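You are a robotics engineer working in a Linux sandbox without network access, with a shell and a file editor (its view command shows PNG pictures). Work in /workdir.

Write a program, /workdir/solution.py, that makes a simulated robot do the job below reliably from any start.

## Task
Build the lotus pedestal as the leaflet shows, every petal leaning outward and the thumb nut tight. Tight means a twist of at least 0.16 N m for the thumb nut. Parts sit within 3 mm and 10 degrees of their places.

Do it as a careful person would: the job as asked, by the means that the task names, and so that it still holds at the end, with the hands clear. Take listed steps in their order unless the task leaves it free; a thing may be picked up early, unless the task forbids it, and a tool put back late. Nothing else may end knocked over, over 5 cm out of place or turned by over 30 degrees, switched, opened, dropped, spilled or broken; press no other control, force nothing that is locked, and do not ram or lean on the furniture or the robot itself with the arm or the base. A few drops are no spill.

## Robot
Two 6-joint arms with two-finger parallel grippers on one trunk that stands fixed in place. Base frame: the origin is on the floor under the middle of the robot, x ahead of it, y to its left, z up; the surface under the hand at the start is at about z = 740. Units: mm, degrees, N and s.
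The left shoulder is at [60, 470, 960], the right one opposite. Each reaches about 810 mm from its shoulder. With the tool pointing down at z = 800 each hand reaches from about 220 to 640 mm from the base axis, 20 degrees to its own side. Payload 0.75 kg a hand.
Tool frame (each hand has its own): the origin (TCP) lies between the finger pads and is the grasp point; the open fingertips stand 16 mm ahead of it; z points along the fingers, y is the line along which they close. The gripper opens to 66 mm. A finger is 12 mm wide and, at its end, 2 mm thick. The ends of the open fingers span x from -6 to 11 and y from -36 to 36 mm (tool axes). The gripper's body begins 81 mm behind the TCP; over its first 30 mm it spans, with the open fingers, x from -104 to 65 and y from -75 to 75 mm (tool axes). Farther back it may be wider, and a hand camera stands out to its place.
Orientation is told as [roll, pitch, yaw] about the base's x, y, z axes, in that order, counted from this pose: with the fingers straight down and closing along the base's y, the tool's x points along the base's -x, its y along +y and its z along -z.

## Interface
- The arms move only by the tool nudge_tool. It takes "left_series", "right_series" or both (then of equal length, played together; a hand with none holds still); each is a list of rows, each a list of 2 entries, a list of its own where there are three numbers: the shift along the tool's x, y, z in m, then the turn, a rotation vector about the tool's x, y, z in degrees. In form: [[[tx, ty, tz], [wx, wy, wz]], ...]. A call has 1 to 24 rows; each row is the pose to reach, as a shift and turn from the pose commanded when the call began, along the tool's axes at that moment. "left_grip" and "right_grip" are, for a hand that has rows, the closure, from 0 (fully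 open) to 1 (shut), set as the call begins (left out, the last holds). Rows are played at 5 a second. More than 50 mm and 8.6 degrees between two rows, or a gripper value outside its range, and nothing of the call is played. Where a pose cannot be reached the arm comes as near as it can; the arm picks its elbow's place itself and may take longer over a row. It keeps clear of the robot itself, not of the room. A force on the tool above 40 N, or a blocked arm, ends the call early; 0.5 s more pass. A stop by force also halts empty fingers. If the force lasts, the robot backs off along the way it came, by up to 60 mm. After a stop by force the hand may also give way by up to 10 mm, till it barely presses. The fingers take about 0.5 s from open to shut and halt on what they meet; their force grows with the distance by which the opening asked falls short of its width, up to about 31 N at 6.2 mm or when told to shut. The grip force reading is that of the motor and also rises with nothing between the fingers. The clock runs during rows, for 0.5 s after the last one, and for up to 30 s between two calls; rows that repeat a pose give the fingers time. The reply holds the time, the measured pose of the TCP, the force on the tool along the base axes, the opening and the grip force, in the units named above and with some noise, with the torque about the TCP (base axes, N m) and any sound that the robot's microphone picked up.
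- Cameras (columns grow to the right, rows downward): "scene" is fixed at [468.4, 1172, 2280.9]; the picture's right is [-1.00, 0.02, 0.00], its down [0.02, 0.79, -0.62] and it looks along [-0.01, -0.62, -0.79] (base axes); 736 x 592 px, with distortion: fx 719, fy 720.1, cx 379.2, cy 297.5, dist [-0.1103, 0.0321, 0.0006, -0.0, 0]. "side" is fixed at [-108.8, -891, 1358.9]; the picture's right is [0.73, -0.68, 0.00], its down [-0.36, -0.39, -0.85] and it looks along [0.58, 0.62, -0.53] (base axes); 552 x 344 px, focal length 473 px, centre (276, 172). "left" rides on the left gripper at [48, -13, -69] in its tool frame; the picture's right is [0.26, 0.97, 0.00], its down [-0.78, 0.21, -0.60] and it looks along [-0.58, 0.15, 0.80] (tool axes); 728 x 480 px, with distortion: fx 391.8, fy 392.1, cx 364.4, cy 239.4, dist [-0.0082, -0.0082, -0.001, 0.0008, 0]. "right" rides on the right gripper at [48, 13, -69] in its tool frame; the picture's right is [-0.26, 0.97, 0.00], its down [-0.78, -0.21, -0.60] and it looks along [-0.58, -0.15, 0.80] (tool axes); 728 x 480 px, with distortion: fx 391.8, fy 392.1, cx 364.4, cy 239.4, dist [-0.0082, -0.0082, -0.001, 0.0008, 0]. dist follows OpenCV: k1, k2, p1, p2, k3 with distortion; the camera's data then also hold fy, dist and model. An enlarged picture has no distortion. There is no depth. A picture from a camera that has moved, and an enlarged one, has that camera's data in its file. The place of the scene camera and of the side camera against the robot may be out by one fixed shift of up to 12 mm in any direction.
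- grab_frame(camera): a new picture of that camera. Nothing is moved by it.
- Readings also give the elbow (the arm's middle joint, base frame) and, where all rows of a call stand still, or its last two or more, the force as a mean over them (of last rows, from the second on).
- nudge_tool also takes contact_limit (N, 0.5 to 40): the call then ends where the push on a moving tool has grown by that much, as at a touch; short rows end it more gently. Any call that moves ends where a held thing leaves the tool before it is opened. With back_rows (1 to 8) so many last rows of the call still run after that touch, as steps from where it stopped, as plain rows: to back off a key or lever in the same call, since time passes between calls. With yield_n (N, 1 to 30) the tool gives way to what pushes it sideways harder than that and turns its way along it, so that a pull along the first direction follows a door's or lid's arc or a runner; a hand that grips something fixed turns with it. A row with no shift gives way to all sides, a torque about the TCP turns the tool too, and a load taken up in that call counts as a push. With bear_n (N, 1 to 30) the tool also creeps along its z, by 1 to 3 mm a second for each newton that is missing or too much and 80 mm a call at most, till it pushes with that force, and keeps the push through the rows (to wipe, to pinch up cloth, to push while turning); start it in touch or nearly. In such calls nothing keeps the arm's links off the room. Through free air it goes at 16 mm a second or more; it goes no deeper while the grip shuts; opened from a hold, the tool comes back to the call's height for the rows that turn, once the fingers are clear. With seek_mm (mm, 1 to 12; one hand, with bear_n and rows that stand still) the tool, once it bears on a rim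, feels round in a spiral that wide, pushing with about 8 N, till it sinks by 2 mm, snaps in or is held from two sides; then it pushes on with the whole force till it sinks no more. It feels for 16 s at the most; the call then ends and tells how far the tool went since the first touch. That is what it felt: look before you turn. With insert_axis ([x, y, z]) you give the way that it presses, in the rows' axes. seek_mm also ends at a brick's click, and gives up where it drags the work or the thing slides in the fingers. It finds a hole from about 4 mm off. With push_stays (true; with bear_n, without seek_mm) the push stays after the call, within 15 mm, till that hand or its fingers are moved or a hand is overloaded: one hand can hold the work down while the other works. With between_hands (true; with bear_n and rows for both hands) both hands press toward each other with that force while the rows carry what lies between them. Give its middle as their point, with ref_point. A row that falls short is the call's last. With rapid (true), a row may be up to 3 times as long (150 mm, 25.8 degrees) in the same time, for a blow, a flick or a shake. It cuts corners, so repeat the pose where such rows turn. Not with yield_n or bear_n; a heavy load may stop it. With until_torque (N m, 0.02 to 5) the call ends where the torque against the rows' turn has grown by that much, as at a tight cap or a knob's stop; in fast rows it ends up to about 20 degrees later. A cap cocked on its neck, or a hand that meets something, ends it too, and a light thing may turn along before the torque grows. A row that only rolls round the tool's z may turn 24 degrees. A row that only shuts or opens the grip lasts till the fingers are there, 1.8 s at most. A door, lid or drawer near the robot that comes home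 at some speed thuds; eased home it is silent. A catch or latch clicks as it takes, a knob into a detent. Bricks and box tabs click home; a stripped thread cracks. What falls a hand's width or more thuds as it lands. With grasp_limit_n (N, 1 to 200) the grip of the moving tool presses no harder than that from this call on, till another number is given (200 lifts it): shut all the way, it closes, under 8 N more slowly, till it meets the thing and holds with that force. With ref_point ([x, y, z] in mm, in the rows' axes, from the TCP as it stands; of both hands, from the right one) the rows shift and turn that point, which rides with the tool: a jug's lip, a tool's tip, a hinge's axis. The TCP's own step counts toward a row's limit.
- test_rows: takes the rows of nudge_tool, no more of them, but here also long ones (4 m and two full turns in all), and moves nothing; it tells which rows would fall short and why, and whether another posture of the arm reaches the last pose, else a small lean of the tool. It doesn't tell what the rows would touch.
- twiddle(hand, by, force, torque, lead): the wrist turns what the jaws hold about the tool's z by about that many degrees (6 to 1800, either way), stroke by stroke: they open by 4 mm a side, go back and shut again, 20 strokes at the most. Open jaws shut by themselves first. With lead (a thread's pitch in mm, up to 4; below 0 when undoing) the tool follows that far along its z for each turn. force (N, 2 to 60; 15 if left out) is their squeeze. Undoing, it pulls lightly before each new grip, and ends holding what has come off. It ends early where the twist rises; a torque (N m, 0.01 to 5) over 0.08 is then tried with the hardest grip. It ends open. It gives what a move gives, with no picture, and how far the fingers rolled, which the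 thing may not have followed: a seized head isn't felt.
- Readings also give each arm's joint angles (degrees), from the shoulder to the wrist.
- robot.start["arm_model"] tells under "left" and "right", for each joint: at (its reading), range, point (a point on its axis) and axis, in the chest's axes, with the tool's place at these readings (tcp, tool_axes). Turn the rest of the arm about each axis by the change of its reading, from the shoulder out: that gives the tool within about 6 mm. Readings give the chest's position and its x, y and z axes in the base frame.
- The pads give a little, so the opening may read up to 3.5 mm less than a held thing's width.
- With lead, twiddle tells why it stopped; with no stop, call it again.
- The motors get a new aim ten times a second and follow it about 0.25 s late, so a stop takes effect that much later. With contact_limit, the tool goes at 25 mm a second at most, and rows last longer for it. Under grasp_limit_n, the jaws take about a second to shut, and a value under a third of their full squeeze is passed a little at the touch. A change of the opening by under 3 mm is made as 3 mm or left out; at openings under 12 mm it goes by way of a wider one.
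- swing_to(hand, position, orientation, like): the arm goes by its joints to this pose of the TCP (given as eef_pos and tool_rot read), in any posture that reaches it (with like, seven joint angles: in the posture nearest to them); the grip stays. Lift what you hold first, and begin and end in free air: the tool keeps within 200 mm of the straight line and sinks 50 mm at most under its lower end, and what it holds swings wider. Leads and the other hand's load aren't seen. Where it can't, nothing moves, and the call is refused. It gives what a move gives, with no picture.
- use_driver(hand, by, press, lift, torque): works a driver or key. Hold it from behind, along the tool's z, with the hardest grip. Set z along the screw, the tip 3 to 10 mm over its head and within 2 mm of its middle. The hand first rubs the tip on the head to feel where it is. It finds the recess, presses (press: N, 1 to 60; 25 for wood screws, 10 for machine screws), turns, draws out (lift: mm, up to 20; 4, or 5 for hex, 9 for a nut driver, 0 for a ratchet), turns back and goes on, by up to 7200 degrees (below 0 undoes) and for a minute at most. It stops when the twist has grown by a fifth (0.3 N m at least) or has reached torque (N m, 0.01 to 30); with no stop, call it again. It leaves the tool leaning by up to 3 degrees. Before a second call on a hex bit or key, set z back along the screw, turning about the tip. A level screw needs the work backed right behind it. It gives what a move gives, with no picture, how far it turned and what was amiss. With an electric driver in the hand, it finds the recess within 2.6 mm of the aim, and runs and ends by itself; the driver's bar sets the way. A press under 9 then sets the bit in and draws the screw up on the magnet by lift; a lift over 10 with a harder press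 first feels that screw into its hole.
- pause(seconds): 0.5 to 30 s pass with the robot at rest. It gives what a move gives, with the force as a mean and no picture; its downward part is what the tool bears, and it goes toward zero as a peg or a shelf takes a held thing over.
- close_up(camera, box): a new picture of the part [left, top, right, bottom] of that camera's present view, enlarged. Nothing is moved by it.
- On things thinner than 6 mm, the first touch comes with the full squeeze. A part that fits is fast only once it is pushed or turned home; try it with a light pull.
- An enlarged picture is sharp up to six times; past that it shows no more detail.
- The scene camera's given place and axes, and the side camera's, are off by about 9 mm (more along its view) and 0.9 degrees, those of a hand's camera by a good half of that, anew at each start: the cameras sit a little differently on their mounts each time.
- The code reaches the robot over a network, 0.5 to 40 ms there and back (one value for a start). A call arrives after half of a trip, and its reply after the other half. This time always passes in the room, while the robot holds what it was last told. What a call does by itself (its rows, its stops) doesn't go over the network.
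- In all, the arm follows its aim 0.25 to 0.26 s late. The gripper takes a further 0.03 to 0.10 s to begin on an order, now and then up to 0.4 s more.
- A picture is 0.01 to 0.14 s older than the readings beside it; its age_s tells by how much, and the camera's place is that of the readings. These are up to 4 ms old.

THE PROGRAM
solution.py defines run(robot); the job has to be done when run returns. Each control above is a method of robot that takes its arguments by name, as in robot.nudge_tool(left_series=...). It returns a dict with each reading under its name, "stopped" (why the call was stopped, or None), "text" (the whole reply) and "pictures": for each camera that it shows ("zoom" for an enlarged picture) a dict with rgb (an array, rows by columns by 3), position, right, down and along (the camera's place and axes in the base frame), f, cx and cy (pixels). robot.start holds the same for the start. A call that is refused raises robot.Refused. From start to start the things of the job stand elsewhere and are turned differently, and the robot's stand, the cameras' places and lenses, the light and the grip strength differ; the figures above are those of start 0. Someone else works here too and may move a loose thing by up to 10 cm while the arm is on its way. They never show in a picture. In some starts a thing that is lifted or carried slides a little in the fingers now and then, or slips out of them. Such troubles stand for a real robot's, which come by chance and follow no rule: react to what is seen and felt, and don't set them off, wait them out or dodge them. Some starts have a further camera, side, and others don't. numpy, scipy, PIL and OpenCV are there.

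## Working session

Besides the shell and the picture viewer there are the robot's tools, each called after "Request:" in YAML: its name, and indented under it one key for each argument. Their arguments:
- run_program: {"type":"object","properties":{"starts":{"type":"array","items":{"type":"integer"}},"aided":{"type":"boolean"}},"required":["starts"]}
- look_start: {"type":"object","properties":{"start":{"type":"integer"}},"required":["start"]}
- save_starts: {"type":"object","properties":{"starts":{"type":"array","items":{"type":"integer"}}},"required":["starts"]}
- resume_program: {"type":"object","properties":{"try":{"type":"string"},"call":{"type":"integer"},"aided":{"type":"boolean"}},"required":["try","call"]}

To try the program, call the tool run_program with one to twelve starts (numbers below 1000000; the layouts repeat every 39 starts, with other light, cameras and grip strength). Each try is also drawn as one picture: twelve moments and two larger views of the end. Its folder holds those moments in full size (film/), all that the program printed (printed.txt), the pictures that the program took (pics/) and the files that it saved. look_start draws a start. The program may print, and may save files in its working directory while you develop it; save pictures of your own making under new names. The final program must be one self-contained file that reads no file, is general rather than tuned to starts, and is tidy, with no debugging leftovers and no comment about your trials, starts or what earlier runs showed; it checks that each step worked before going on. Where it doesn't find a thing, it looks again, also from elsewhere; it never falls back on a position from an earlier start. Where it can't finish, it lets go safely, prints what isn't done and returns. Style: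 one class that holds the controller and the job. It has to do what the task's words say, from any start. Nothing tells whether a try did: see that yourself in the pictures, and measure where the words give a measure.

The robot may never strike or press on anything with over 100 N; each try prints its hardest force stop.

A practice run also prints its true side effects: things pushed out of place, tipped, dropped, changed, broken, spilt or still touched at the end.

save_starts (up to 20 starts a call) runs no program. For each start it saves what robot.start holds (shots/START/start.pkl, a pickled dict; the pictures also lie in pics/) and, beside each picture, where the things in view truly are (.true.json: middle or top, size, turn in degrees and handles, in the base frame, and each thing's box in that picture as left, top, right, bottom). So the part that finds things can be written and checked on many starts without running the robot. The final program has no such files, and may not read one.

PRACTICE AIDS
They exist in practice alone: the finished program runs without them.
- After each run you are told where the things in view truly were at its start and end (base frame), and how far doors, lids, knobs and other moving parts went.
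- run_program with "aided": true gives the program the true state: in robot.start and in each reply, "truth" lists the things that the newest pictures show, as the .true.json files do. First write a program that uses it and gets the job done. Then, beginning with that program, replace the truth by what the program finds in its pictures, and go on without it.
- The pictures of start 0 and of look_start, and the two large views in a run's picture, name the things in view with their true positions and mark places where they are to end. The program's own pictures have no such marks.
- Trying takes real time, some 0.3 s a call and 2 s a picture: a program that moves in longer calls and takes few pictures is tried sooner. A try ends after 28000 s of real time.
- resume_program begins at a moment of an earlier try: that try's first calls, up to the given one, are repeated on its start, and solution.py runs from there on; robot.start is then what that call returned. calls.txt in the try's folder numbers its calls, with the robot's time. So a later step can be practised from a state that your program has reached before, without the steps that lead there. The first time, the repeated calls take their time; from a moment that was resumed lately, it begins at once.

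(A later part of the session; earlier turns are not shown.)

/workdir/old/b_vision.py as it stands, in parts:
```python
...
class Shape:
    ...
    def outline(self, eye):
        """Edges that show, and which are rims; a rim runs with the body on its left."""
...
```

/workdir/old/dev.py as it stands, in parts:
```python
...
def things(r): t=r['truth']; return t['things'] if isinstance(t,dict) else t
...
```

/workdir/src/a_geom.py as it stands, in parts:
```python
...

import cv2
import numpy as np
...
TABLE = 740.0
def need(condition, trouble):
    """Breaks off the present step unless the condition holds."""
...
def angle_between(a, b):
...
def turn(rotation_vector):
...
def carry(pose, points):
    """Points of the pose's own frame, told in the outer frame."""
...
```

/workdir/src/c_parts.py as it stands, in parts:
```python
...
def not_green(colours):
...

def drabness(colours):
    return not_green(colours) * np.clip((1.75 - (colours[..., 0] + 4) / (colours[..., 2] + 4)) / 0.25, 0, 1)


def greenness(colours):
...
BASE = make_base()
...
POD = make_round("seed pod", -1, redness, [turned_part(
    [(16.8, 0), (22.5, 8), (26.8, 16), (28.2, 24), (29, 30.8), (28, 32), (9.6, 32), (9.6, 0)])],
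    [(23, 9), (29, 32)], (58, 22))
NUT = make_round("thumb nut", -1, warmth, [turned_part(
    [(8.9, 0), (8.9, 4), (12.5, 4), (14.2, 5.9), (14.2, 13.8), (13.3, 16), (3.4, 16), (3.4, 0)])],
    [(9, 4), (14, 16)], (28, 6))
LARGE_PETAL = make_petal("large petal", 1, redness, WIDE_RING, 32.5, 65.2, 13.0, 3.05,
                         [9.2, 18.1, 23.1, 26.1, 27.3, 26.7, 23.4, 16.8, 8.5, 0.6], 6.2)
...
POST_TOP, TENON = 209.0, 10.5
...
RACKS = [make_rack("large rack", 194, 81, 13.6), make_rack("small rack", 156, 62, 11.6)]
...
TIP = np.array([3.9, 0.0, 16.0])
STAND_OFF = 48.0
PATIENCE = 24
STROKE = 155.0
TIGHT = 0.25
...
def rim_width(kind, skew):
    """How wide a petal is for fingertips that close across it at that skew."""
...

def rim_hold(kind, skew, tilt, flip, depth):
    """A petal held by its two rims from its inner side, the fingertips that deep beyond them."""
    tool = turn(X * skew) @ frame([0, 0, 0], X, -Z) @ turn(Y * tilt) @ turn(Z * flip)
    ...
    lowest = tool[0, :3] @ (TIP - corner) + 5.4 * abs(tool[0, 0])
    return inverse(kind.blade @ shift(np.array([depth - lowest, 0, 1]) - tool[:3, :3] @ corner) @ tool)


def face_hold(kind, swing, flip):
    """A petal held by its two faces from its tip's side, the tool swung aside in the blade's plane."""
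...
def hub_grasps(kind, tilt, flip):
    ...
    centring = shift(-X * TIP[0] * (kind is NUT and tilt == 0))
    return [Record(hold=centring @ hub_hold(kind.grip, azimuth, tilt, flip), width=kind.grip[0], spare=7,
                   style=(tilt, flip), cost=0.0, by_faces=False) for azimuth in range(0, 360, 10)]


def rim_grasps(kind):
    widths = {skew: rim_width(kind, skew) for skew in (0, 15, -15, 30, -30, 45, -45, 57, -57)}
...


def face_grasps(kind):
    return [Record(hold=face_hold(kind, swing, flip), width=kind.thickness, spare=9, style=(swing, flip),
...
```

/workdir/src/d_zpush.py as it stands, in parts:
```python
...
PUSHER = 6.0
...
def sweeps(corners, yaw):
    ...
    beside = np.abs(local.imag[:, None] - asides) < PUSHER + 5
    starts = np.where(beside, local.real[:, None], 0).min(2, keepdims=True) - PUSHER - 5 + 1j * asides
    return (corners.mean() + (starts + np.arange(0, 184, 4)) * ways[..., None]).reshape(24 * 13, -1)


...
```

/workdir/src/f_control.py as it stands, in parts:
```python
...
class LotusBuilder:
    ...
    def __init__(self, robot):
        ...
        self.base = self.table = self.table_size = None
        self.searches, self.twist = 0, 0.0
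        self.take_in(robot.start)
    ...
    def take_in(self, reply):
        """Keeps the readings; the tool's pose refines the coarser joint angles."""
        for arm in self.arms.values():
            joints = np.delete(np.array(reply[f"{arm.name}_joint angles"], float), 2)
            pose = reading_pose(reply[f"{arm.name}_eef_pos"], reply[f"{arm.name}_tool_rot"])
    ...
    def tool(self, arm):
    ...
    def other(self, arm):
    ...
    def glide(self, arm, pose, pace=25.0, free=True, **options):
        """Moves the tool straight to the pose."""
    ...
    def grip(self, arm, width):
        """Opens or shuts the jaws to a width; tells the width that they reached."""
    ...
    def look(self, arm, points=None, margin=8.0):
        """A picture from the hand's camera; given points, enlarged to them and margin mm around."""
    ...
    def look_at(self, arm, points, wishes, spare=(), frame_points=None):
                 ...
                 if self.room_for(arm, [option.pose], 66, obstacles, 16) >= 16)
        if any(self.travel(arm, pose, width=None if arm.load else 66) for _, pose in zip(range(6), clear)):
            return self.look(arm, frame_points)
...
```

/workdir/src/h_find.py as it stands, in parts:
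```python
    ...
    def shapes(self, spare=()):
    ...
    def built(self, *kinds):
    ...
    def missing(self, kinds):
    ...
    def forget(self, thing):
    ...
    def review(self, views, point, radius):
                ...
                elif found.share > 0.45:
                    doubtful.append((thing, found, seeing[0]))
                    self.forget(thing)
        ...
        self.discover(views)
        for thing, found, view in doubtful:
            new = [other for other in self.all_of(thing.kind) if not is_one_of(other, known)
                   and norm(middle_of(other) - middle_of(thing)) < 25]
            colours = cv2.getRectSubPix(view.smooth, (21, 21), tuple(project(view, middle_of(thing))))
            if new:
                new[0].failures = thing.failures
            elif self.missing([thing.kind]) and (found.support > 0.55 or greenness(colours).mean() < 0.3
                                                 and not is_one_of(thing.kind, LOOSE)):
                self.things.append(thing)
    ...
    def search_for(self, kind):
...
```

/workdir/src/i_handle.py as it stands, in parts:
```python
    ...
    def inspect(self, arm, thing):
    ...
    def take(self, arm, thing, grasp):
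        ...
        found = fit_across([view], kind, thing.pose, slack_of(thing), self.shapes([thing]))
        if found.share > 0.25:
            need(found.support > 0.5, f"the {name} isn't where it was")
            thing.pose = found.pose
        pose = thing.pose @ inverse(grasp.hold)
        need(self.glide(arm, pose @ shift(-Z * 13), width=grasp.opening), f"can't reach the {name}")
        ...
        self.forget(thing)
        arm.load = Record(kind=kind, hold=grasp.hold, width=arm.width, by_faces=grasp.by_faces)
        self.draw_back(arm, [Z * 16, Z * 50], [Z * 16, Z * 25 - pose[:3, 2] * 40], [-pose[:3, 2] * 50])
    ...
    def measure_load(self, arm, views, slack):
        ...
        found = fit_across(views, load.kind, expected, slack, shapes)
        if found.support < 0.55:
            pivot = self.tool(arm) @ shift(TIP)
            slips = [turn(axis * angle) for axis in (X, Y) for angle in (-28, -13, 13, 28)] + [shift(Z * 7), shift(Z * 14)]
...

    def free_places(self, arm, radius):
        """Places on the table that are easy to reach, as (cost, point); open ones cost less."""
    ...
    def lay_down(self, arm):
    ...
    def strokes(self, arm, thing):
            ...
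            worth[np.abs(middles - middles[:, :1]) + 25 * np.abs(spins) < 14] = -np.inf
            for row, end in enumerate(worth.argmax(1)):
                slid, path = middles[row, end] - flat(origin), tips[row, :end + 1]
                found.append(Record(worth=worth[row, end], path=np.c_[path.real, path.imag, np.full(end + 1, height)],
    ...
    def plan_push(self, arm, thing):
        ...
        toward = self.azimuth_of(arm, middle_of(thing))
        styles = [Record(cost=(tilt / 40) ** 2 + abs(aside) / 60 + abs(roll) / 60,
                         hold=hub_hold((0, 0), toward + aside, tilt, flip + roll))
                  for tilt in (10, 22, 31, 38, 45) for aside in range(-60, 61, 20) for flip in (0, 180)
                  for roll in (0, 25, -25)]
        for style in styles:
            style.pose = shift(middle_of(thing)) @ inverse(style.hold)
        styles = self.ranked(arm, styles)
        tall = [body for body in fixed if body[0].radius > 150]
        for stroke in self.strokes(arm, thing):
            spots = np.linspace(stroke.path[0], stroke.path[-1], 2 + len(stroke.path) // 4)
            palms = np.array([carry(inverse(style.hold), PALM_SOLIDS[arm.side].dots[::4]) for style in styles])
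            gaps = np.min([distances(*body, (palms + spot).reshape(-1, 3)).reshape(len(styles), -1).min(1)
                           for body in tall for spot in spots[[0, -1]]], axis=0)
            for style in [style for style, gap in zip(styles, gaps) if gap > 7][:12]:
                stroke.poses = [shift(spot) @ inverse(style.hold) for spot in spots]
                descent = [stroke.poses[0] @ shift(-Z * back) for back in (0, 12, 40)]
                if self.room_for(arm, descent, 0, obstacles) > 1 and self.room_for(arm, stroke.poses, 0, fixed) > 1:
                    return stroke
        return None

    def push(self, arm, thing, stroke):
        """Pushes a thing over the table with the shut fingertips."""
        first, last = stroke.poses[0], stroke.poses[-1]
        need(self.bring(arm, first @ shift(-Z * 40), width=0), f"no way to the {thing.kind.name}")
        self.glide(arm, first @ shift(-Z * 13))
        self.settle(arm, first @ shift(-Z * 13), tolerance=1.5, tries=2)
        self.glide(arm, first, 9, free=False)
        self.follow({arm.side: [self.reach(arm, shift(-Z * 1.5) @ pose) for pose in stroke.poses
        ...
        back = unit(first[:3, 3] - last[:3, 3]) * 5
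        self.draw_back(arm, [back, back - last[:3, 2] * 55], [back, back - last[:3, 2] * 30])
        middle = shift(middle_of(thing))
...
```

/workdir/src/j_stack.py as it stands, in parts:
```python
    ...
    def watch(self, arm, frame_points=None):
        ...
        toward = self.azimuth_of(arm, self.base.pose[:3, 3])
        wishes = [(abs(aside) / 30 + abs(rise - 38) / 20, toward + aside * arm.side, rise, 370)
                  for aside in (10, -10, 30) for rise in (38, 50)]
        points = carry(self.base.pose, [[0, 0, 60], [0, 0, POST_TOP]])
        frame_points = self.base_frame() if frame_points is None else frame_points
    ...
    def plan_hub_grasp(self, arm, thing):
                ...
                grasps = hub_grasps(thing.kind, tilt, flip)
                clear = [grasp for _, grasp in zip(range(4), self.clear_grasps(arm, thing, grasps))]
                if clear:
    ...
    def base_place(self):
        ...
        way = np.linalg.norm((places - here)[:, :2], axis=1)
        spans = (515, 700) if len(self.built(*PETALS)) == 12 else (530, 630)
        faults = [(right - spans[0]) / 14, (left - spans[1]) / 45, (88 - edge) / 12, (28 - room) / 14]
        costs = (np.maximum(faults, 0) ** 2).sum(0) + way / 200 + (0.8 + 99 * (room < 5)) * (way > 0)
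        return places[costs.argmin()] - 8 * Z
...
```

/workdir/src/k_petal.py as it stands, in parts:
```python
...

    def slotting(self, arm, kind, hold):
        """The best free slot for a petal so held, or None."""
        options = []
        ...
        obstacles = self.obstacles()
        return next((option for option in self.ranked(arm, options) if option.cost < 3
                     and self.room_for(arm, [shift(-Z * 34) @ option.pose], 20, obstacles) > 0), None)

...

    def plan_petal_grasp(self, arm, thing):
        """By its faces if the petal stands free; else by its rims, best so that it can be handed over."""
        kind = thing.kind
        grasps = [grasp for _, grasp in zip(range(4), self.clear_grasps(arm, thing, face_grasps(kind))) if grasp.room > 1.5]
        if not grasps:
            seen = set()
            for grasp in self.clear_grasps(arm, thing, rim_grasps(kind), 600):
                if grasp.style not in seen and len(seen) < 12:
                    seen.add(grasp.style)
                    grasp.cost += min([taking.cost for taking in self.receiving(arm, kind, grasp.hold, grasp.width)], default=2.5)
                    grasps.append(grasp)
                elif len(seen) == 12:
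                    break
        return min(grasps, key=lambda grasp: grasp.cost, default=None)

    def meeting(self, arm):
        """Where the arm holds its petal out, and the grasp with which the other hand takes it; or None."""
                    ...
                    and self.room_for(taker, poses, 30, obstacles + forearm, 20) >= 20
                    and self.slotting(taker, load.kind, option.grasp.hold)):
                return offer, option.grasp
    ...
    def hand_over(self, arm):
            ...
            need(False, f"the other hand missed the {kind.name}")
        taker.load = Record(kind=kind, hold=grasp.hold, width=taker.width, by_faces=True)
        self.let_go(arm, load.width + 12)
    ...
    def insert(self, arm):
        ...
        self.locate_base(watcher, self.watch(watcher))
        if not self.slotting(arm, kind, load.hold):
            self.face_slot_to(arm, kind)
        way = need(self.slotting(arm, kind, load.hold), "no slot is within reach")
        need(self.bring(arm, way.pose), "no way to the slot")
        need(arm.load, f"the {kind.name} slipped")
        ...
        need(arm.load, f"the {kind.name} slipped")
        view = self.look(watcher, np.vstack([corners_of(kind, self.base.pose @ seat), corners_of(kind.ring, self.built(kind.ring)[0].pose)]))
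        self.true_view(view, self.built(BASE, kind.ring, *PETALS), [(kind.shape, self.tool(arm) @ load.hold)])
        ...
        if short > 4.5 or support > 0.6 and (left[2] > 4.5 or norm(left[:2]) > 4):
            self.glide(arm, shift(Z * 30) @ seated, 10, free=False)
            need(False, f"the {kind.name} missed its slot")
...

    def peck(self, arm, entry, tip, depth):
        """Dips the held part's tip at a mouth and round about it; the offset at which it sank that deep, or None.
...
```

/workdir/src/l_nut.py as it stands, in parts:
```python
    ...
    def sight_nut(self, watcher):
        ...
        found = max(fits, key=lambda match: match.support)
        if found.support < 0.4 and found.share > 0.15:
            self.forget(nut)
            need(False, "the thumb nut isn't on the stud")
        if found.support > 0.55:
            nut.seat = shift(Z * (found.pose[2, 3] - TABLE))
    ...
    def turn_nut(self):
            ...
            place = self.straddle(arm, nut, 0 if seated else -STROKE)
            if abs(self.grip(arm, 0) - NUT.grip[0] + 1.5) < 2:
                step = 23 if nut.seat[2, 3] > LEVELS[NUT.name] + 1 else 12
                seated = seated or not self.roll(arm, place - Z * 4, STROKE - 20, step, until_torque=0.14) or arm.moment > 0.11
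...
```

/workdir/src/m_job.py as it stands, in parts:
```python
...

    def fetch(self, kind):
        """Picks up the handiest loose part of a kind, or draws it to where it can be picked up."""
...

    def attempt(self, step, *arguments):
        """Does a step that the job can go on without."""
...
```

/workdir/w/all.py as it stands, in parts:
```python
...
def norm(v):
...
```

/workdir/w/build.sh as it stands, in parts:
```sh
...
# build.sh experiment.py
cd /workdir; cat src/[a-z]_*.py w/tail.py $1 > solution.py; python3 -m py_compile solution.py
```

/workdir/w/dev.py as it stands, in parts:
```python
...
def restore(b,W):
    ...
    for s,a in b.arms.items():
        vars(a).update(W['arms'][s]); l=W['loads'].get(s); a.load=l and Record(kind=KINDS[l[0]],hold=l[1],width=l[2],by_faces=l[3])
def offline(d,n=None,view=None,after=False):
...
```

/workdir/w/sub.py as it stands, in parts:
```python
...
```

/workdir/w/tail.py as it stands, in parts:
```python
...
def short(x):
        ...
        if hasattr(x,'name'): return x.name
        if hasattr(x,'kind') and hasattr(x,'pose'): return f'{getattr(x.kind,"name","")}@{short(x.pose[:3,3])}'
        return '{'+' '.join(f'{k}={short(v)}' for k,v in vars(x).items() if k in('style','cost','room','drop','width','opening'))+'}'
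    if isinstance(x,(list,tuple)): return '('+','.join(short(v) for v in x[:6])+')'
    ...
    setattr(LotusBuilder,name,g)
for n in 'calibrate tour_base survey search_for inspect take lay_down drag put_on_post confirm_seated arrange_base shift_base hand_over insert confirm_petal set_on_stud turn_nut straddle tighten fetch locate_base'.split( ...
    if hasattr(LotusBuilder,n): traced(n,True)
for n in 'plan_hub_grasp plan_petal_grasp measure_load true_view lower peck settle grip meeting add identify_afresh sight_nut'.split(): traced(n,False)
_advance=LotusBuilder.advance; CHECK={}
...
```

```bash
cd /workdir; cat > /tmp/a.py <<'E'
exec(open('/workdir/w/dev.py').read()); exec(open('/workdir/w/plan2d.py').read())
for s,n,c in ((2,818,(647,-361)),(15,1034,(662,-379))):
    self=b=offline(f'024_start{s}',view=n,after=True); thing=t=min(b.all_of(*PETALS),key=lambda t:norm(t.pose[:2,3]-c)); arm=b.arms[1 if c[1]>0 else -1]
    S=b.strokes(arm,t); toward = self.azimuth_of(arm, middle_of(thing)); print(s,n,'toward',round(toward),[(round(x.worth),round(x.path[0,2]-740)) for x in S[:10]])
    styles = [Record(cost=0,style=(tilt,aside,flip,roll),hold=hub_hold((0, 0), toward + aside, tilt, flip + roll))
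              for tilt in (10, 22, 31, 38, 45,52) for aside in range(-80, 101, 15) for flip in (0, 180) for roll in (0, 20, -20,40,-40,65,-65)]
    ob=b.obstacles(arm,b.all_of(*LOOSE))
    for st in [x for x in S if x.path[0,2]>745][:1]:
        res=[]
        for y in styles:
            p=shift(st.path[0])@inverse(y.hold); out=[]
            for P in (p,shift(st.path[-1])@inverse(y.hold),p@shift(-Z*40)):
                q=b.reach(arm,P)
                if q is None: break
                out.append(min((round(gap_between(x,o,20)-(6 if x[0] is PALM_SOLIDS[-1] else 0),1),body_name(b,x),body_name(b,o)) for x in b.arm_bodies(arm,q,0) for o in ob))
            else: res.append((min(out)[0],y.style,out))
        res.sort(reverse=True); print(' ',st.path[[0,-1]].round().tolist(),len(res))
        for r in res[:6]: print('   ',r)
E
python3 /tmp/a.py
```

```text
2 818 toward -168 [(22, 2), (22, 2), (15, 2), (14, 7), (14, 2), (13, 7), (13, 2), (12, 2), (11, 7), (10, 2)]
  [[654.0, -351.0, 747.0], [620.0, -371.0, 747.0]] 705
    (-1.5, (38, 40, 180, 20), [(5.8, 'palm', 'wall'), (-1.5, 'finger', 'small rack'), (14.0, 'palm', 'base')])
    (-1.6, (31, 25, 180, 20), [(5.2, 'palm', 'leaflet'), (-1.6, 'finger', 'small rack'), (6.5, 'palm', 'leaflet')])
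    (-1.7, (31, 25, 180, 0), [(4.4, 'palm', 'leaflet'), (-1.7, 'finger', 'small rack'), (5.1, 'palm', 'leaflet')])
    (-1.8, (38, 25, 180, 0), [(7.8, 'palm', 'leaflet'), (-1.8, 'finger', 'small rack'), (14.0, 'palm', 'base')])
    (-1.8, (38, 25, 0, 0), [(5.8, 'palm', 'wall'), (-1.8, 'finger', 'small rack'), (10.1, 'palm', 'leaflet')])
    (-1.8, (31, 25, 180, 40), [(4.7, 'palm', 'leaflet'), (-1.8, 'finger', 'small rack'), (5.1, 'palm', 'leaflet')])
15 1034 toward -170 [(24, 2), (23, 2), (23, 2), (23, 2), (18, 2), (18, 2), (17, 2), (16, 2), (16, 2), (14, 2)]
  [[666.0, -367.0, 747.0], [637.0, -396.0, 747.0]] 644
    (0.8, (31, 25, 180, 0), [(0.8, 'palm', 'wall'), (0.9, 'finger', 'small rack'), (14.0, 'palm', 'base')])
    (0.7, (31, 10, 180, -20), [(6.8, 'palm', 'wall'), (0.7, 'finger', 'small rack'), (7.4, 'palm', 'leaflet')])
    (0.5, (38, 25, 180, 20), [(8.9, 'palm', 'wall'), (0.5, 'finger', 'small rack'), (14.0, 'palm', 'base')])
    (-0.2, (38, 25, 180, 0), [(10.0, 'palm', 'wall'), (-0.2, 'finger', 'small rack'), (14.0, 'palm', 'base')])
    (-0.5, (38, 10, 180, 20), [(7.9, 'palm', 'leaflet'), (-0.5, 'finger', 'small rack'), (7.9, 'palm', 'leaflet')])
    (-0.6, (31, 10, 180, 0), [(6.4, 'palm', 'wall'), (-0.6, 'finger', 'small rack'), (5.9, 'palm', 'leaflet')])
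```

```bash
cd /workdir; cat > /tmp/ed.py <<'E'
exec(open('/workdir/w/sub.py').read())
sub('src/i_handle.py','''            for row, end in enumerate(worth.argmax(1)):
''','''            for row, end in {pair for most in (8, 11, 18, 46) for pair in enumerate(worth[:, :most].argmax(1))}:
''')
between_marks('src/i_handle.py','        styles = [Record(cost=(tilt / 40)','    def push(self','''        styles = [Record(cost=(tilt / 40) ** 2 + abs(aside) / 60 + abs(roll) / 60,
                         hold=hub_hold((0, 0), toward + aside, tilt, flip + roll))
                  for tilt in (10, 22, 31, 38, 45) for aside in range(-60, 61, 15) for flip in (0, 180)
                  for roll in (0, 22, -22)]
        for style in styles:
            style.pose = shift(middle_of(thing)) @ inverse(style.hold)
        styles = need(self.ranked(arm, styles), f"the {thing.kind.name} is out of reach")
        costs = np.array([style.cost for style in styles])
        palms = np.array([carry(inverse(style.hold), PALM_SOLIDS[arm.side].dots[::4]) for style in styles])
        tall = [body for body in fixed if body[0].radius > 200 and distances(*body, middle_of(thing)[None]) < 300]

        @functools.lru_cache(maxsize=None)
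        def palm_gaps(*spot):
            gaps = [distances(*body, (palms + spot).reshape(-1, 3)).reshape(len(styles), -1).min(1) for body in tall]
            return np.min([*gaps, 0 * costs + 18], axis=0)

        for stroke in self.strokes(arm, thing):
            spots = np.linspace(stroke.path[0], stroke.path[-1], 2 + len(stroke.path) // 4)
            gaps = np.minimum(*(palm_gaps(*np.round(spot / 4) * 4) for spot in spots[[0, -1]]))
            for k in [k for k in np.argsort(costs - gaps / 5) if gaps[k] > 7][:10]:
                stroke.poses = [shift(spot) @ inverse(styles[k].hold) for spot in spots]
                descent = [stroke.poses[0] @ shift(-Z * back) for back in (0, 12, 40)]
                if self.room_for(arm, descent, 0, obstacles) > 0.5 and self.room_for(arm, stroke.poses, 0, fixed) > 1:
                    return stroke
        return None

''')
E
python3 /tmp/ed.py; sed -n 1,20p src/a_geom.py; sed -i 's/^import cv2$/import functools\nimport cv2/' src/a_geom.py; rm -f /tmp/m.png; python3 /tmp/e6.py
```

```text
"""Builds the lotus pedestal with two arms and their hand cameras."""
from types import SimpleNamespace as Record

import cv2
import numpy as np

cv2.setNumThreads(1)

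X, Y, Z = np.eye(3)
TABLE = 740.0


def need(condition, trouble):
    """Breaks off the present step unless the condition holds."""
    if not condition:
        raise RuntimeError(trouble)
    return condition


# ---------------------------------------------------------------- geometry
2 412  1.6s None 1.3s None none
2 818  none
2 707  1.5s (-15, 40, 0)
7 676  1.6s None none
9 356  none
9 356  1.2s (-30, 15, 0)
15 1034  2.5s None none
12 524  1.3s (0, 0, 180)
12 630  1.2s (15, 28, 0)
6 575  none
15 883  2.2s None none
15 418  none
```

```bash
cd /workdir; cat > /tmp/a.py <<'E'
exec(open('/workdir/w/dev.py').read()); exec(open('/workdir/w/plan2d.py').read())
for s,n,c in ((2,412,(663,432)),(2,818,(647,-361)),(15,1034,(662,-379))):
    self=b=offline(f'024_start{s}',view=n,after=True); thing=t=min(b.all_of(*PETALS),key=lambda t:norm(t.pose[:2,3]-c)); arm=b.arms[1 if c[1]>0 else -1]
    calls=[]; rf=b.room_for
    def spy(arm,poses,w,ob,*a):
        r=rf(arm,poses,w,ob,*a); calls.append((poses[0][:3,3].round().tolist(),len(ob),round(r,1),poses,ob)); return r
    b.room_for=spy
    st=b.plan_push(arm,t); S=b.strokes(arm,t)
    print(s,n,st and (round(st.worth),st.path[[0,-1]].round().tolist(),st.change.round()),len(calls),[round(x.worth) for x in S[:20]])
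    import collections; why=collections.Counter()
    for c_ in calls:
        if c_[2]>1: continue
        qs=[b.reach(arm,P) for P in c_[3]]
        if any(q is None for q in qs): why['reach']+=1; continue
        why[min((round(gap_between(x,o,20)-(6 if x[0] is PALM_SOLIDS[arm.side] else 0),1),k,body_name(b,x),body_name(b,o)) for k,q in enumerate(qs) for x in b.arm_bodies(arm,q,0) for o in c_[4])[1:]+(c_[1],c_[3][0][2,3]>760)]+=1
    print('  ',why.most_common(6))
E
python3 /tmp/a.py
```

```text
2 412 (6, [[679.0, 338.0, 749.0], [684.0, 319.0, 749.0]], array([ -4.,  -6.,   0.,   0.,   0., -19.])) 285 [14, 12, 12, 11, 11, 11, 10, 10, 10, 10, 10, 10, 10, 10, 10, 10, 9, 9, 9, 9]
   [((0, 'finger', 'large petal', 30, np.False_), 108), ((0, 'finger', 'large rack', 30, np.False_), 104), ((0, 'palm', 'large rack', 30, np.False_), 48), ((0, 'finger', 'large rack', 30, np.True_), 9), ((0, 'palm', 'large rack', 30, np.True_), 7), ((0, 'finger', 'large petal', 30, np.True_), 3)]
2 818 None 499 [22, 22, 15, 14, 14, 13, 13, 12, 12, 12, 11, 10, 9, 9, 9, 8, 8, 7, 7, 7]
   [((0, 'finger', 'small petal', 29, np.True_), 195), ((0, 'palm', 'small rack', 29, np.False_), 132), ((2, 'palm', 'leaflet', 29, np.True_), 112), ((2, 'palm', 'leaflet', 29, np.False_), 15), ('reach', 15), ((0, 'palm', 'leaflet', 29, np.True_), 12)]
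15 1034 (6, [[676.0, -392.0, 747.0], [659.0, -375.0, 747.0]], array([ -6.,   3.,   0.,   0.,   0., -25.])) 738 [24, 23, 23, 23, 20, 18, 18, 17, 16, 16, 16, 16, 14, 14, 14, 13, 13, 13, 13, 13]
   [((2, 'palm', 'leaflet', 29, np.True_), 213), ((0, 'palm', 'small rack', 29, np.False_), 190), ((0, 'finger', 'small petal', 29, np.True_), 166), ((2, 'palm', 'leaflet', 29, np.False_), 107), ((0, 'palm', 'wall', 29, np.True_), 28), ('reach', 16)]
```

```bash
cd /workdir; cat > /tmp/ed.py <<'E'
exec(open('/workdir/w/sub.py').read())
between_marks('src/i_handle.py','        palms = np.array([carry(inverse(style.hold)','    def push(self','''        dots = np.vstack([PALM_SOLIDS[arm.side].dots[::5] - Z * back for back in (0, 40)])
        palms = np.array([carry(inverse(style.hold), dots) for style in styles])
        near = [body for body in fixed if distances(*body, middle_of(thing)[None]) < 200]

        @functools.lru_cache(maxsize=None)
        def palm_gaps(*spot):
            gaps = [distances(*body, (palms + spot).reshape(-1, 3)).reshape(len(styles), -1).min(1) for body in near]
            return np.min([*gaps, 0 * costs + 16], axis=0)

        for stroke in self.strokes(arm, thing):
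            spots = np.linspace(stroke.path[0], stroke.path[-1], 2 + len(stroke.path) // 4)
            gaps = np.minimum(*(palm_gaps(*np.round(spot / [5, 5, 1]) * [5, 5, 1]) for spot in spots[[0, -1]]))
            for k in [k for k in np.argsort(costs - gaps / 5) if gaps[k] > 7][:10]:
                stroke.poses = [shift(spot) @ inverse(styles[k].hold) for spot in spots]
                descent = [stroke.poses[0] @ shift(-Z * back) for back in (3, 14, 40)]
                if self.room_for(arm, descent, 0, obstacles) > 0.5 and self.room_for(arm, stroke.poses, 0, fixed) > 1:
                    return stroke
        return None

''')
sub('src/d_zpush.py','- PUSHER - 5 + 1j * asides','- PUSHER - 7 + 1j * asides')
sub('src/i_handle.py','[back, back - last[:3, 2] * 55], [back, back - last[:3, 2] * 30])','[back, back - last[:3, 2] * 40], [-last[:3, 2] * 25])')
E
python3 /tmp/ed.py;  rm -f /tmp/m.png; python3 /tmp/e6.py; python3 /tmp/a.py
```

```text
2 412  1.4s (0, -15, 180)
2 818  2.1s (15, -28, 180)
2 707  none
7 676  1.5s (-57, 40, 0) none
9 356  none
9 356  1.4s (-15, 15, 180)
15 1034  2.1s (15, -28, 180)
12 524  1.3s (0, 0, 0)
12 630  1.2s (15, 28, 0)
6 575  none
15 883  2.0s (0, 0, 0)
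15 418  none
2 412 (11, [[681.0, 264.0, 742.0], [637.0, 426.0, 742.0]], array([-61., 124.,   0.,   0.,   0., 115.])) 41 [12, 12, 11, 11, 10, 10, 10, 10, 10, 9, 9, 9, 9, 9, 9, 9, 8, 8, 8, 7]
   [((0, 'finger', 'large petal', 30, np.False_), 21), ((5, 'finger', 'large rack', 18, np.False_), 4), ('reach', 4), ((0, 'finger', 'large petal', 30, np.True_), 3), ((6, 'finger', 'large rack', 18, np.False_), 1)]
2 818 (7, [[658.0, -350.0, 747.0], [630.0, -379.0, 747.0]], array([-23., -23.,   0.,   0.,   0.,  11.])) 100 [22, 20, 16, 14, 13, 13, 13, 12, 12, 11, 11, 11, 10, 9, 9, 9, 8, 7, 7, 6]
   [((4, 'finger', 'small rack', 25, np.True_), 20), ((0, 'finger', 'small petal', 29, np.True_), 20), ((2, 'palm', 'leaflet', 29, np.True_), 16), ((0, 'palm', 'leaflet', 29, np.True_), 6), ((1, 'palm', 'leaflet', 29, np.True_), 6), ((3, 'finger', 'small rack', 25, np.True_), 6)]
15 1034 (12, [[673.0, -366.0, 747.0], [642.0, -397.0, 747.0]], array([-23., -23.,   0.,   0.,   0., -26.])) 53 [24, 23, 23, 22, 18, 18, 17, 16, 16, 16, 16, 16, 15, 15, 14, 14, 14, 14, 13, 13]
   [((0, 'finger', 'small petal', 29, np.True_), 16), ((3, 'finger', 'small rack', 26, np.True_), 10), ((4, 'finger', 'small rack', 26, np.True_), 5), ((2, 'palm', 'leaflet', 29, np.True_), 4), ((0, 'palm', 'wall', 29, np.True_), 4), ((1, 'palm', 'leaflet', 29, np.True_), 2)]
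```

```bash
cd /workdir; cat > /tmp/ed.py <<'E'
exec(open('/workdir/w/sub.py').read())
# --- grasps
sub('src/c_parts.py','''def rim_hold(kind, skew, tilt, flip, depth):
    """A petal held by its two rims from its inner side, the fingertips that deep beyond them."""''','''def rim_hold(kind, skew, tilt, flip, depth, from_back):
    """A petal held by its two rims from its inner side or its back, the fingertips that deep beyond them."""''')
sub('src/c_parts.py','''    return inverse(kind.blade @ shift(np.array([depth - lowest, 0, 1]) - tool[:3, :3] @ corner) @ tool)''',
'''    tool = shift(np.array([depth - lowest, 0, 1]) - tool[:3, :3] @ corner) @ tool
    return inverse(kind.blade @ turn(Z * 180 * from_back) @ tool)''')
between_marks('src/c_parts.py','def rim_grasps','def face_grasps','''def rim_grasps(kind, from_back):
    widths = {skew: rim_width(kind, skew) for skew in (0, 15, -15, 30, -30, 45, -45, 57, -57)}
    slimness = kind.outline[0][-1] / widths[0]
    depths = (3.6, 2.2) if from_back else (kind.keel - 0.8, 3.8)
    return [Record(hold=rim_hold(kind, skew, tilt, flip, depth, from_back), width=width, spare=spare, skew=abs(skew),
                   cost=2.2 * (slimness * skew / 40) ** 2 + (tilt / 50) ** 2 + 0.4 * extra + 0.5 * (spare < 5),
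                   style=(skew, tilt, flip), by_faces=False)
            for skew, width in widths.items() for tilt in (0, 15, -15, 28, -28, 40, -40, 50, -50) for flip in (0, 180)
            for extra, depth in enumerate(depths) for spare in (6, 3.5)]


''')
between_marks('src/c_parts.py','def face_grasps',None,'''def face_grasps(kind, swings=(0, 12, -12, 24, -24)):
    return [Record(hold=face_hold(kind, swing, flip), width=kind.thickness, spare=9, skew=0,
                   cost=min(abs(swing) / 30, 1.5) ** 2, style=(swing, flip), by_faces=abs(swing) < 40)
            for swing in swings for flip in (0, 180)]
''')
sub('src/c_parts.py','''width=kind.grip[0], spare=7,
                   style''','''width=kind.grip[0], spare=7,
                   skew=0, style''')
sub('src/c_parts.py','''def drabness(colours):
    return not_green(colours) * np.clip((1.75 - (colours[..., 0] + 4) / (colours[..., 2] + 4)) / 0.25, 0, 1)''',
'''def drabness(colours):
    """Dark wood: neither green nor of a strong hue, or too dark to tell."""
    hueless = np.clip((1.75 - (colours[..., 0] + 4) / (colours[..., 2] + 4)) / 0.25, 0, 1)
    return np.maximum(not_green(colours) * hueless, np.clip((42 - colours[..., 1]) / 12, 0, 1))''')
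sub('src/c_parts.py','PATIENCE = 24\n','PATIENCE, TIME_LIMIT = 20, 6000.0\n')
between_marks('src/k_petal.py','    def plan_petal_grasp','    def meeting','''    def plan_petal_grasp(self, arm, thing):
        """By its faces if the petal stands free; else by its rims or from the side, best so that it can be handed over."""
        kind = thing.kind
        grasps = [grasp for grasp in islice(self.clear_grasps(arm, thing, face_grasps(kind)), 4) if grasp.room > 1.5]
        if not grasps:
            others = rim_grasps(kind, (thing.pose @ kind.blade)[2, 0] > 0.3) + face_grasps(kind, (36, -36, 55, -55, 80, -80))
            by_style = {}
            for grasp in self.clear_grasps(arm, thing, others, 600):
                if by_style.setdefault(grasp.style, grasp) is grasp and not grasp.by_faces:
                    grasp.cost += min((taking.cost for taking in self.receiving(arm, kind, grasp.hold, grasp.width)), default=2.5)
                if len(by_style) == 12:
                    break
            grasps = by_style.values()
        return min(grasps, key=lambda grasp: grasp.cost, default=None)

''')
sub('src/a_geom.py','import functools\nimport cv2','import cv2')
sub('src/a_geom.py','from types import','from functools import lru_cache\nfrom itertools import islice\nfrom types import')
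sub('src/i_handle.py','@functools.lru_cache','@lru_cache')
sub('src/j_stack.py','[grasp for _, grasp in zip(range(4), self.clear_grasps(arm, thing, grasps))]','list(islice(self.clear_grasps(arm, thing, grasps), 4))')
sub('src/f_control.py','for _, pose in zip(range(6), clear))','for pose in islice(clear, 6))')
# --- take
sub('src/i_handle.py','''        if found.share > 0.25:
            need(found.support > 0.5, f"the {name} isn't where it was")
            thing.pose = found.pose
''','''        if found.share > 0.25 and found.support > 0.5:
            thing.pose = found.pose
        else:
            need(found.share < 0.25 or thing.failures % 2, f"the {name} isn't where it was")
''')
sub('src/i_handle.py','by_faces=grasp.by_faces)','by_faces=grasp.by_faces, tries=0)')
sub('src/k_petal.py','width=taker.width, by_faces=True)','width=taker.width, by_faces=True, tries=0)')
between_marks('src/i_handle.py','        if found.support < 0.55:\n            pivot','    def free_places','''        if found.support < 0.68:
            pivot = self.tool(arm) @ shift(TIP)
            slips = [turn(axis * angle) for axis in (X, Y) for angle in (-28, -13, 13, 28)] + [shift(Z * 7), shift(Z * 14)]
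            poses = [pivot @ slip @ inverse(pivot) @ expected for slip in slips]
            if is_one_of(load.kind, PETALS) and not load.by_faces:
                poses.append(expected @ load.kind.blade @ turn(Z * 180) @ inverse(load.kind.blade))

            def in_the_jaws(match):
                pads = carry(pivot, [[0, 0, -3], [0, 0, -10]])
                return match.length > 0.6 * found.length and distances(load.kind.solid, match.pose, pads).min() < 4

            guesses = [(load.kind, pose, [5, 5, 5, 9, 9, 9]) for pose in poses]
            slipped = best_match(views, guesses, 8, shapes, in_the_jaws, len(poses))
            found = slipped if slipped and slipped.support > max(found.support + 0.1, 0.6) else found
        if found.support > 0.5:
            load.hold = inverse(self.tool(arm)) @ found.pose
        return found.support

''')
# --- review, watch, base_place
sub('src/h_find.py','''            colours = cv2.getRectSubPix(view.smooth, (21, 21), tuple(project(view, middle_of(thing))))
            if new:
                new[0].failures = thing.failures
            elif self.missing([thing.kind]) and (found.support > 0.55 or greenness(colours).mean() < 0.3
                                                 and not is_one_of(thing.kind, LOOSE)):''','''            if new:
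                new[0].failures = thing.failures
            elif self.missing([thing.kind]) and (found.support > 0.55 or is_one_of(thing.kind, RACKS)):''')
sub('src/h_find.py','doubtful.append((thing, found, seeing[0]))','doubtful.append((thing, found))')
sub('src/h_find.py','for thing, found, view in doubtful:','for thing, found in doubtful:')
sub('src/j_stack.py','''        wishes = [(abs(aside) / 30 + abs(rise - 38) / 20, toward + aside * arm.side, rise, 370)
                  for aside in (10, -10, 30) for rise in (38, 50)]
''','''        wishes = [(abs(aside) / 30 + abs(rise - 38) / 20 + abs(distance - 370) / 50, toward + aside * arm.side, rise, distance)
                  for aside in (10, -10, 30, -35, 55) for rise in (38, 50, 26, 64) for distance in (370, 300)]
''')
sub('src/j_stack.py','''        spans = (515, 700) if len(self.built(*PETALS)) == 12 else (530, 630)
        faults = [(right - spans[0]) / 14, (left - spans[1]) / 45, (88 - edge) / 12, (28 - room) / 14]
''','''        spans = ([(right - 515) / 14, (left - 700) / 45] if len(self.built(*PETALS)) == 12
                 else [(right - 535) / 30, (left - 635) / 22])
        faults = [*spans, (88 - edge) / 12, (28 - room) / 14]
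''')
# --- slots
sub('src/k_petal.py','''    def slotting(self, arm, kind, hold):
        """The best free slot for a petal so held, or None."""''','''    def slotting(self, arm, kind, hold, most=2.6):
        """The best free slot for a petal so held, or None if that costs more than most."""''')
sub('src/k_petal.py','if option.cost < 3\n','if option.cost < most\n')
sub('src/k_petal.py','self.slotting(taker, load.kind, option.grasp.hold)','self.slotting(taker, load.kind, option.grasp.hold, 3.2)')
sub('src/k_petal.py','''        if not self.slotting(arm, kind, load.hold):
            self.face_slot_to(arm, kind)
        way = need(self.slotting(arm, kind, load.hold), "no slot is within reach")
''','''        if not self.slotting(arm, kind, load.hold, 4.5):
            self.face_slot_to(arm, kind)
        way = self.slotting(arm, kind, load.hold, 4.5)
        if way is None:
            return self.lay_down(arm)
''')
between_marks('src/k_petal.py','        view = self.look(watcher, np.vstack([corners_of(kind, self.base.pose @ seat)','            self.glide(arm, shift(Z * 30)','''        if short > 4.5 or self.stands_on_ring(watcher, arm, seat):
''')
sub('src/k_petal.py','    def peck(self','''    def stands_on_ring(self, watcher, arm, seat):
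        """Whether the watching hand plainly sees that the petal slid up in the jaws rather than into its slot."""
        kind, pose = arm.load.kind, self.base.pose @ seat
        view = self.look(watcher, np.vstack([corners_of(kind, pose), corners_of(kind.ring, self.built(kind.ring)[0].pose)]))
        self.true_view(view, self.built(BASE, kind.ring, *PETALS), [(kind.shape, pose)])
        sunk = self.petal_in([view], kind, seat)
        raised = fit_across([view], kind, shift(Z * TENON) @ pose, [2, 2, 1.5, 6, 6, 6], self.shapes())
        if raised.support < max(sunk.support + 0.15, 0.62) or raised.pose[2, 3] - pose[2, 3] < 6:
            return False
        arm.load.hold = inverse(self.tool(arm)) @ raised.pose
        return True

    def peck(self''')
s=open('/workdir/src/k_petal.py').read()+'''
    def count_petals(self):
        """Looks at the rings from two sides, and puts right which slots hold a petal."""
        views = []
        for arm in self.arms.values():
            views.append(self.locate_base(arm, self.watch(arm)))
            self.true_view(views[-1], self.built())
        for kind in [kind for kind in PETALS if self.built(kind.ring)]:
            for petal in self.built(kind):
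                self.forget(petal)
                fits = [self.petal_in([view], kind, petal.seat @ turn(Y * -3)) for view in views]
                if max(found.share for found in fits) < 0.4 or max(found.support for found in fits) > 0.4:
                    self.things.append(petal)
            for seat in self.petal_seats(kind):
                found = self.petal_in(views, kind, seat)
                if found.support > 0.62 and found.share > 0.3 and found.rise < 3.5 and self.missing([kind]):
                    self.count_in(found, seat)
'''
open('/workdir/src/k_petal.py','w').write(s)
# --- nut
sub('src/l_nut.py','''        if found.support < 0.4 and found.share > 0.15:
            self.forget(nut)
            need(False, "the thumb nut isn't on the stud")
        if found.support > 0.55:''','''        nut.seen = found.support > 0.4
        if found.support > 0.55:''')
sub('src/l_nut.py','''            if abs(self.grip(arm, 0) - NUT.grip[0] + 1.5) < 2:
''','''            if self.grip(arm, 0) < 12 and not nut.seen:
                self.forget(nut)
                self.withdraw(arm)
                need(False, "the thumb nut isn't on the stud")
            if abs(arm.width - NUT.grip[0] + 1.5) < 2:
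''')
# --- job
sub('src/f_control.py','''        """Keeps the readings; the tool's pose refines the coarser joint angles."""
''','''        """Keeps the readings; the tool's pose refines the coarser joint angles."""
        self.clock = reply["time_s"]
''')
sub('src/f_control.py','self.searches, self.twist = 0, 0.0','self.searches, self.twist, self.clock = 0, 0.0, 0.0')
between_marks('src/m_job.py','    def fetch(self','    def attempt(','''    def handiest(self, kind):
        """The loose part of a kind that is easiest to get, and the arm on its side."""
        def nearest_arm(thing):
            return self.arms[1 if middle_of(thing)[1] > -40 * kind.side else -1]

        def trouble(thing):
            middle = middle_of(thing)
            return (60 * thing.failures + norm((middle - shoulder_of(nearest_arm(thing).side))[:2]) - 4 * middle[2]
                    - 0.5 * abs(middle[1]) + 3 * max(carry(inverse(self.table), middle)[0] + 100, 0))

        thing = min((thing for thing in self.all_of(kind) if thing.seat is None), key=trouble)
        return thing, nearest_arm(thing)

    def fetch(self, arm, thing):
        """Picks up a loose part, or pushes it to where it can be picked up; each try at a part takes other chances."""
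        try:
            thing = self.inspect(arm, thing)
            grasp = (self.plan_petal_grasp if is_one_of(thing.kind, PETALS) else self.plan_hub_grasp)(arm, thing)
            awkward = grasp is None or grasp.skew > (45, 30, 45, 57)[thing.failures % 4]
            stroke = self.plan_push(arm, thing) if awkward else None
            if stroke:
                self.push(arm, thing, stroke)
            else:
                self.take(arm, thing, need(grasp, f"the {thing.kind.name} can be neither gripped nor pushed free"))
        finally:
            thing.failures += 1

    def advance(self, kind):
        """Does the next thing that brings a part of this kind toward its seat."""
        arm = next((arm for arm in self.arms.values() if arm.load), None)
        if arm:
            arm.load.tries += 1
            if arm.load.tries > 3 or arm.load.kind is not kind:
                self.lay_down(arm)
            elif is_one_of(kind, PETALS):
                (self.insert if arm.load.by_faces else self.hand_over)(arm)
            else:
                (self.set_on_stud if kind is NUT else self.put_on_post)(arm)
        elif len(self.all_of(kind)) == len(self.built(kind)):
            if is_one_of(kind, PETALS):
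                self.attempt(self.count_petals)
            if len(self.built(kind)) < kind.count:
                self.search_for(kind)
        else:
            thing, arm = self.handiest(kind)
            if is_one_of(kind, PETALS):
                standing = angle_between(thing.pose[:3, 2], Z) < 15 and thing.pose[2, 3] > TABLE + 14
                self.face_slot_to(arm if standing else self.other(arm), kind)
            self.fetch(arm, thing)

    def persist(self, step, progress, goal=1):
        """Repeats a step until the progress reaches the goal, starting anew wherever it goes wrong."""
        trouble, tries = "it took too many tries", 0
        while progress() < goal:
            before, tries = progress(), tries + 1
            need(tries <= PATIENCE and self.clock < TIME_LIMIT, trouble)
            try:
                step()
            except (RuntimeError, self.robot.Refused) as error:
                trouble = str(error)
            tries *= progress() <= before

    def fit_all(self, kind):
        """Builds in all parts of a kind. The base goes to a handy place first, and petals are counted afterward."""
        if kind is LARGE_PETAL or kind is POD:
            self.attempt(self.arrange_base)
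        for _ in range(3):
            self.persist(lambda: self.advance(kind), lambda: len(self.built(kind)), kind.count)
            if is_one_of(kind, PETALS):
                self.attempt(self.count_petals)
            if len(self.built(kind)) == kind.count:
                return

''')
sub('w/tail.py',"lay_down drag put","lay_down push count_petals put")
sub('w/tail.py',"identify_afresh sight_nut'","identify_afresh sight_nut plan_push stands_on_ring petal_in'")
sub('w/tail.py',"'width','opening'))","'width','opening','worth','change'))")
sub('w/tail.py',"        if hasattr(x,'kind') and hasattr(x,'pose'): return","        if hasattr(x,'rise'): return f'sup={x.support:.2f} share={x.share:.2f} rise={x.rise:.1f}'\n        if hasattr(x,'kind') and hasattr(x,'pose'): return")
sub('w/tail.py',"by_faces=l[3])","by_faces=l[3],tries=0)")
E
python3 /tmp/ed.py; sed -i 's/> drag/> push/' w/errs.sh; cat w/errs.sh; cat > /tmp/a.py <<'E'
exec(open('/workdir/w/dev.py').read())
for s,n,c in ((9,356,(667,221)),(6,575,(777,-367)),(15,418,(566,140))):
    b=offline(f'024_start{s}',view=n,after=True); t=min(b.all_of(*PETALS),key=lambda t:norm(t.pose[:2,3]-c)); arm=b.arms[1 if c[1]>0 else -1]
    t0=time.time(); g=b.plan_petal_grasp(arm,t); print(s,g and (g.style,g.cost,g.room,g.by_faces),time.time()-t0)
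E
python3 /tmp/a.py
```

```text
#!/bin/bash
# errs.sh runprefix : exceptions and stops, runs of the same message merged
for d in /workdir/runs/$1*; do echo "== $(basename $d)"; grep -h "!!\|SKIP\|SOUND\|STOPPED\|> push\|> lay_down" $d/log.txt | sed -E "s/ [0-9]+s\] +/ /; s/^\[//; s/RuntimeError\(.//; s/.\)$//; s/!! //; s/STOPPED nudge_tool stopped in row [0-9]+ //; s/; the commanded.*//; s/ (left|right) .*@.*//; s/the //g; s/large petal/LP/; s/small petal/SP/" | awk '{n=$1; $1=""; if($0==p){c++} else {if(p!="") printf "%s%s%s; ", f, p, (c>1?" x"c:""); p=$0; f=n; c=1}} END{printf "%s%s%s\n", f, p, (c>1?" x"c:"")}' | cut -c1-${2:-1100}; done
9 ((36, 180), 2.3781437462546076, 5.859210132642829, True) 0.07321953773498535
6 ((45, 40, 0), np.float64(8.141762209784824), 0.6886120254500492, False) 0.07059335708618164
15 ((-30, 28, 180), np.float64(5.065791761028265), 0.9119874427639179, False) 0.3224601745605469
```

```bash
cd /workdir; cat > w/x7.py <<'E'
def experiment(b):
    b.look_around(); CHECK[SPY.n]=world(b); out=[]
    print('missing',[(k.name,k.count-len(b.all_of(k))) for k in b.missing(LOOSE+RACKS)])
    def easy(t):
        keep=b.things; b.things=[o for o in keep if o is t or not is_one_of(o.kind,LOOSE)]
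        g=b.plan_petal_grasp(b.arms[1 if t.pose[1,3]>-40*t.kind.side else -1],t); b.things=keep
        return g is not None and g.skew<=30
    hard=[(t.kind,middle_of(t)) for t in b.all_of(*PETALS) if not easy(t)]; note('HARD',[h[1] for h in hard])
    for kind,m in hard[:3]:
        arm=b.arms[1 if m[1]>-40*kind.side else -1]; n0=SPY.n
        for k in range(6):
            t=min(b.all_of(kind),key=lambda t:norm(middle_of(t)-m)); CHECK[SPY.n]=world(b)
            try: b.fetch(arm,t)
            except RuntimeError: pass
            if arm.load: break
            if is_one_of(t,b.things): m=middle_of(t)
        out.append((n0,k+1 if arm.load else 'FAIL'))
        if arm.load: b.attempt(b.lay_down,arm)
        if SPY.last['time_s']>520: break
    print(out)
E
bash w/build.sh w/x7.py
```

```text
(no output)
```

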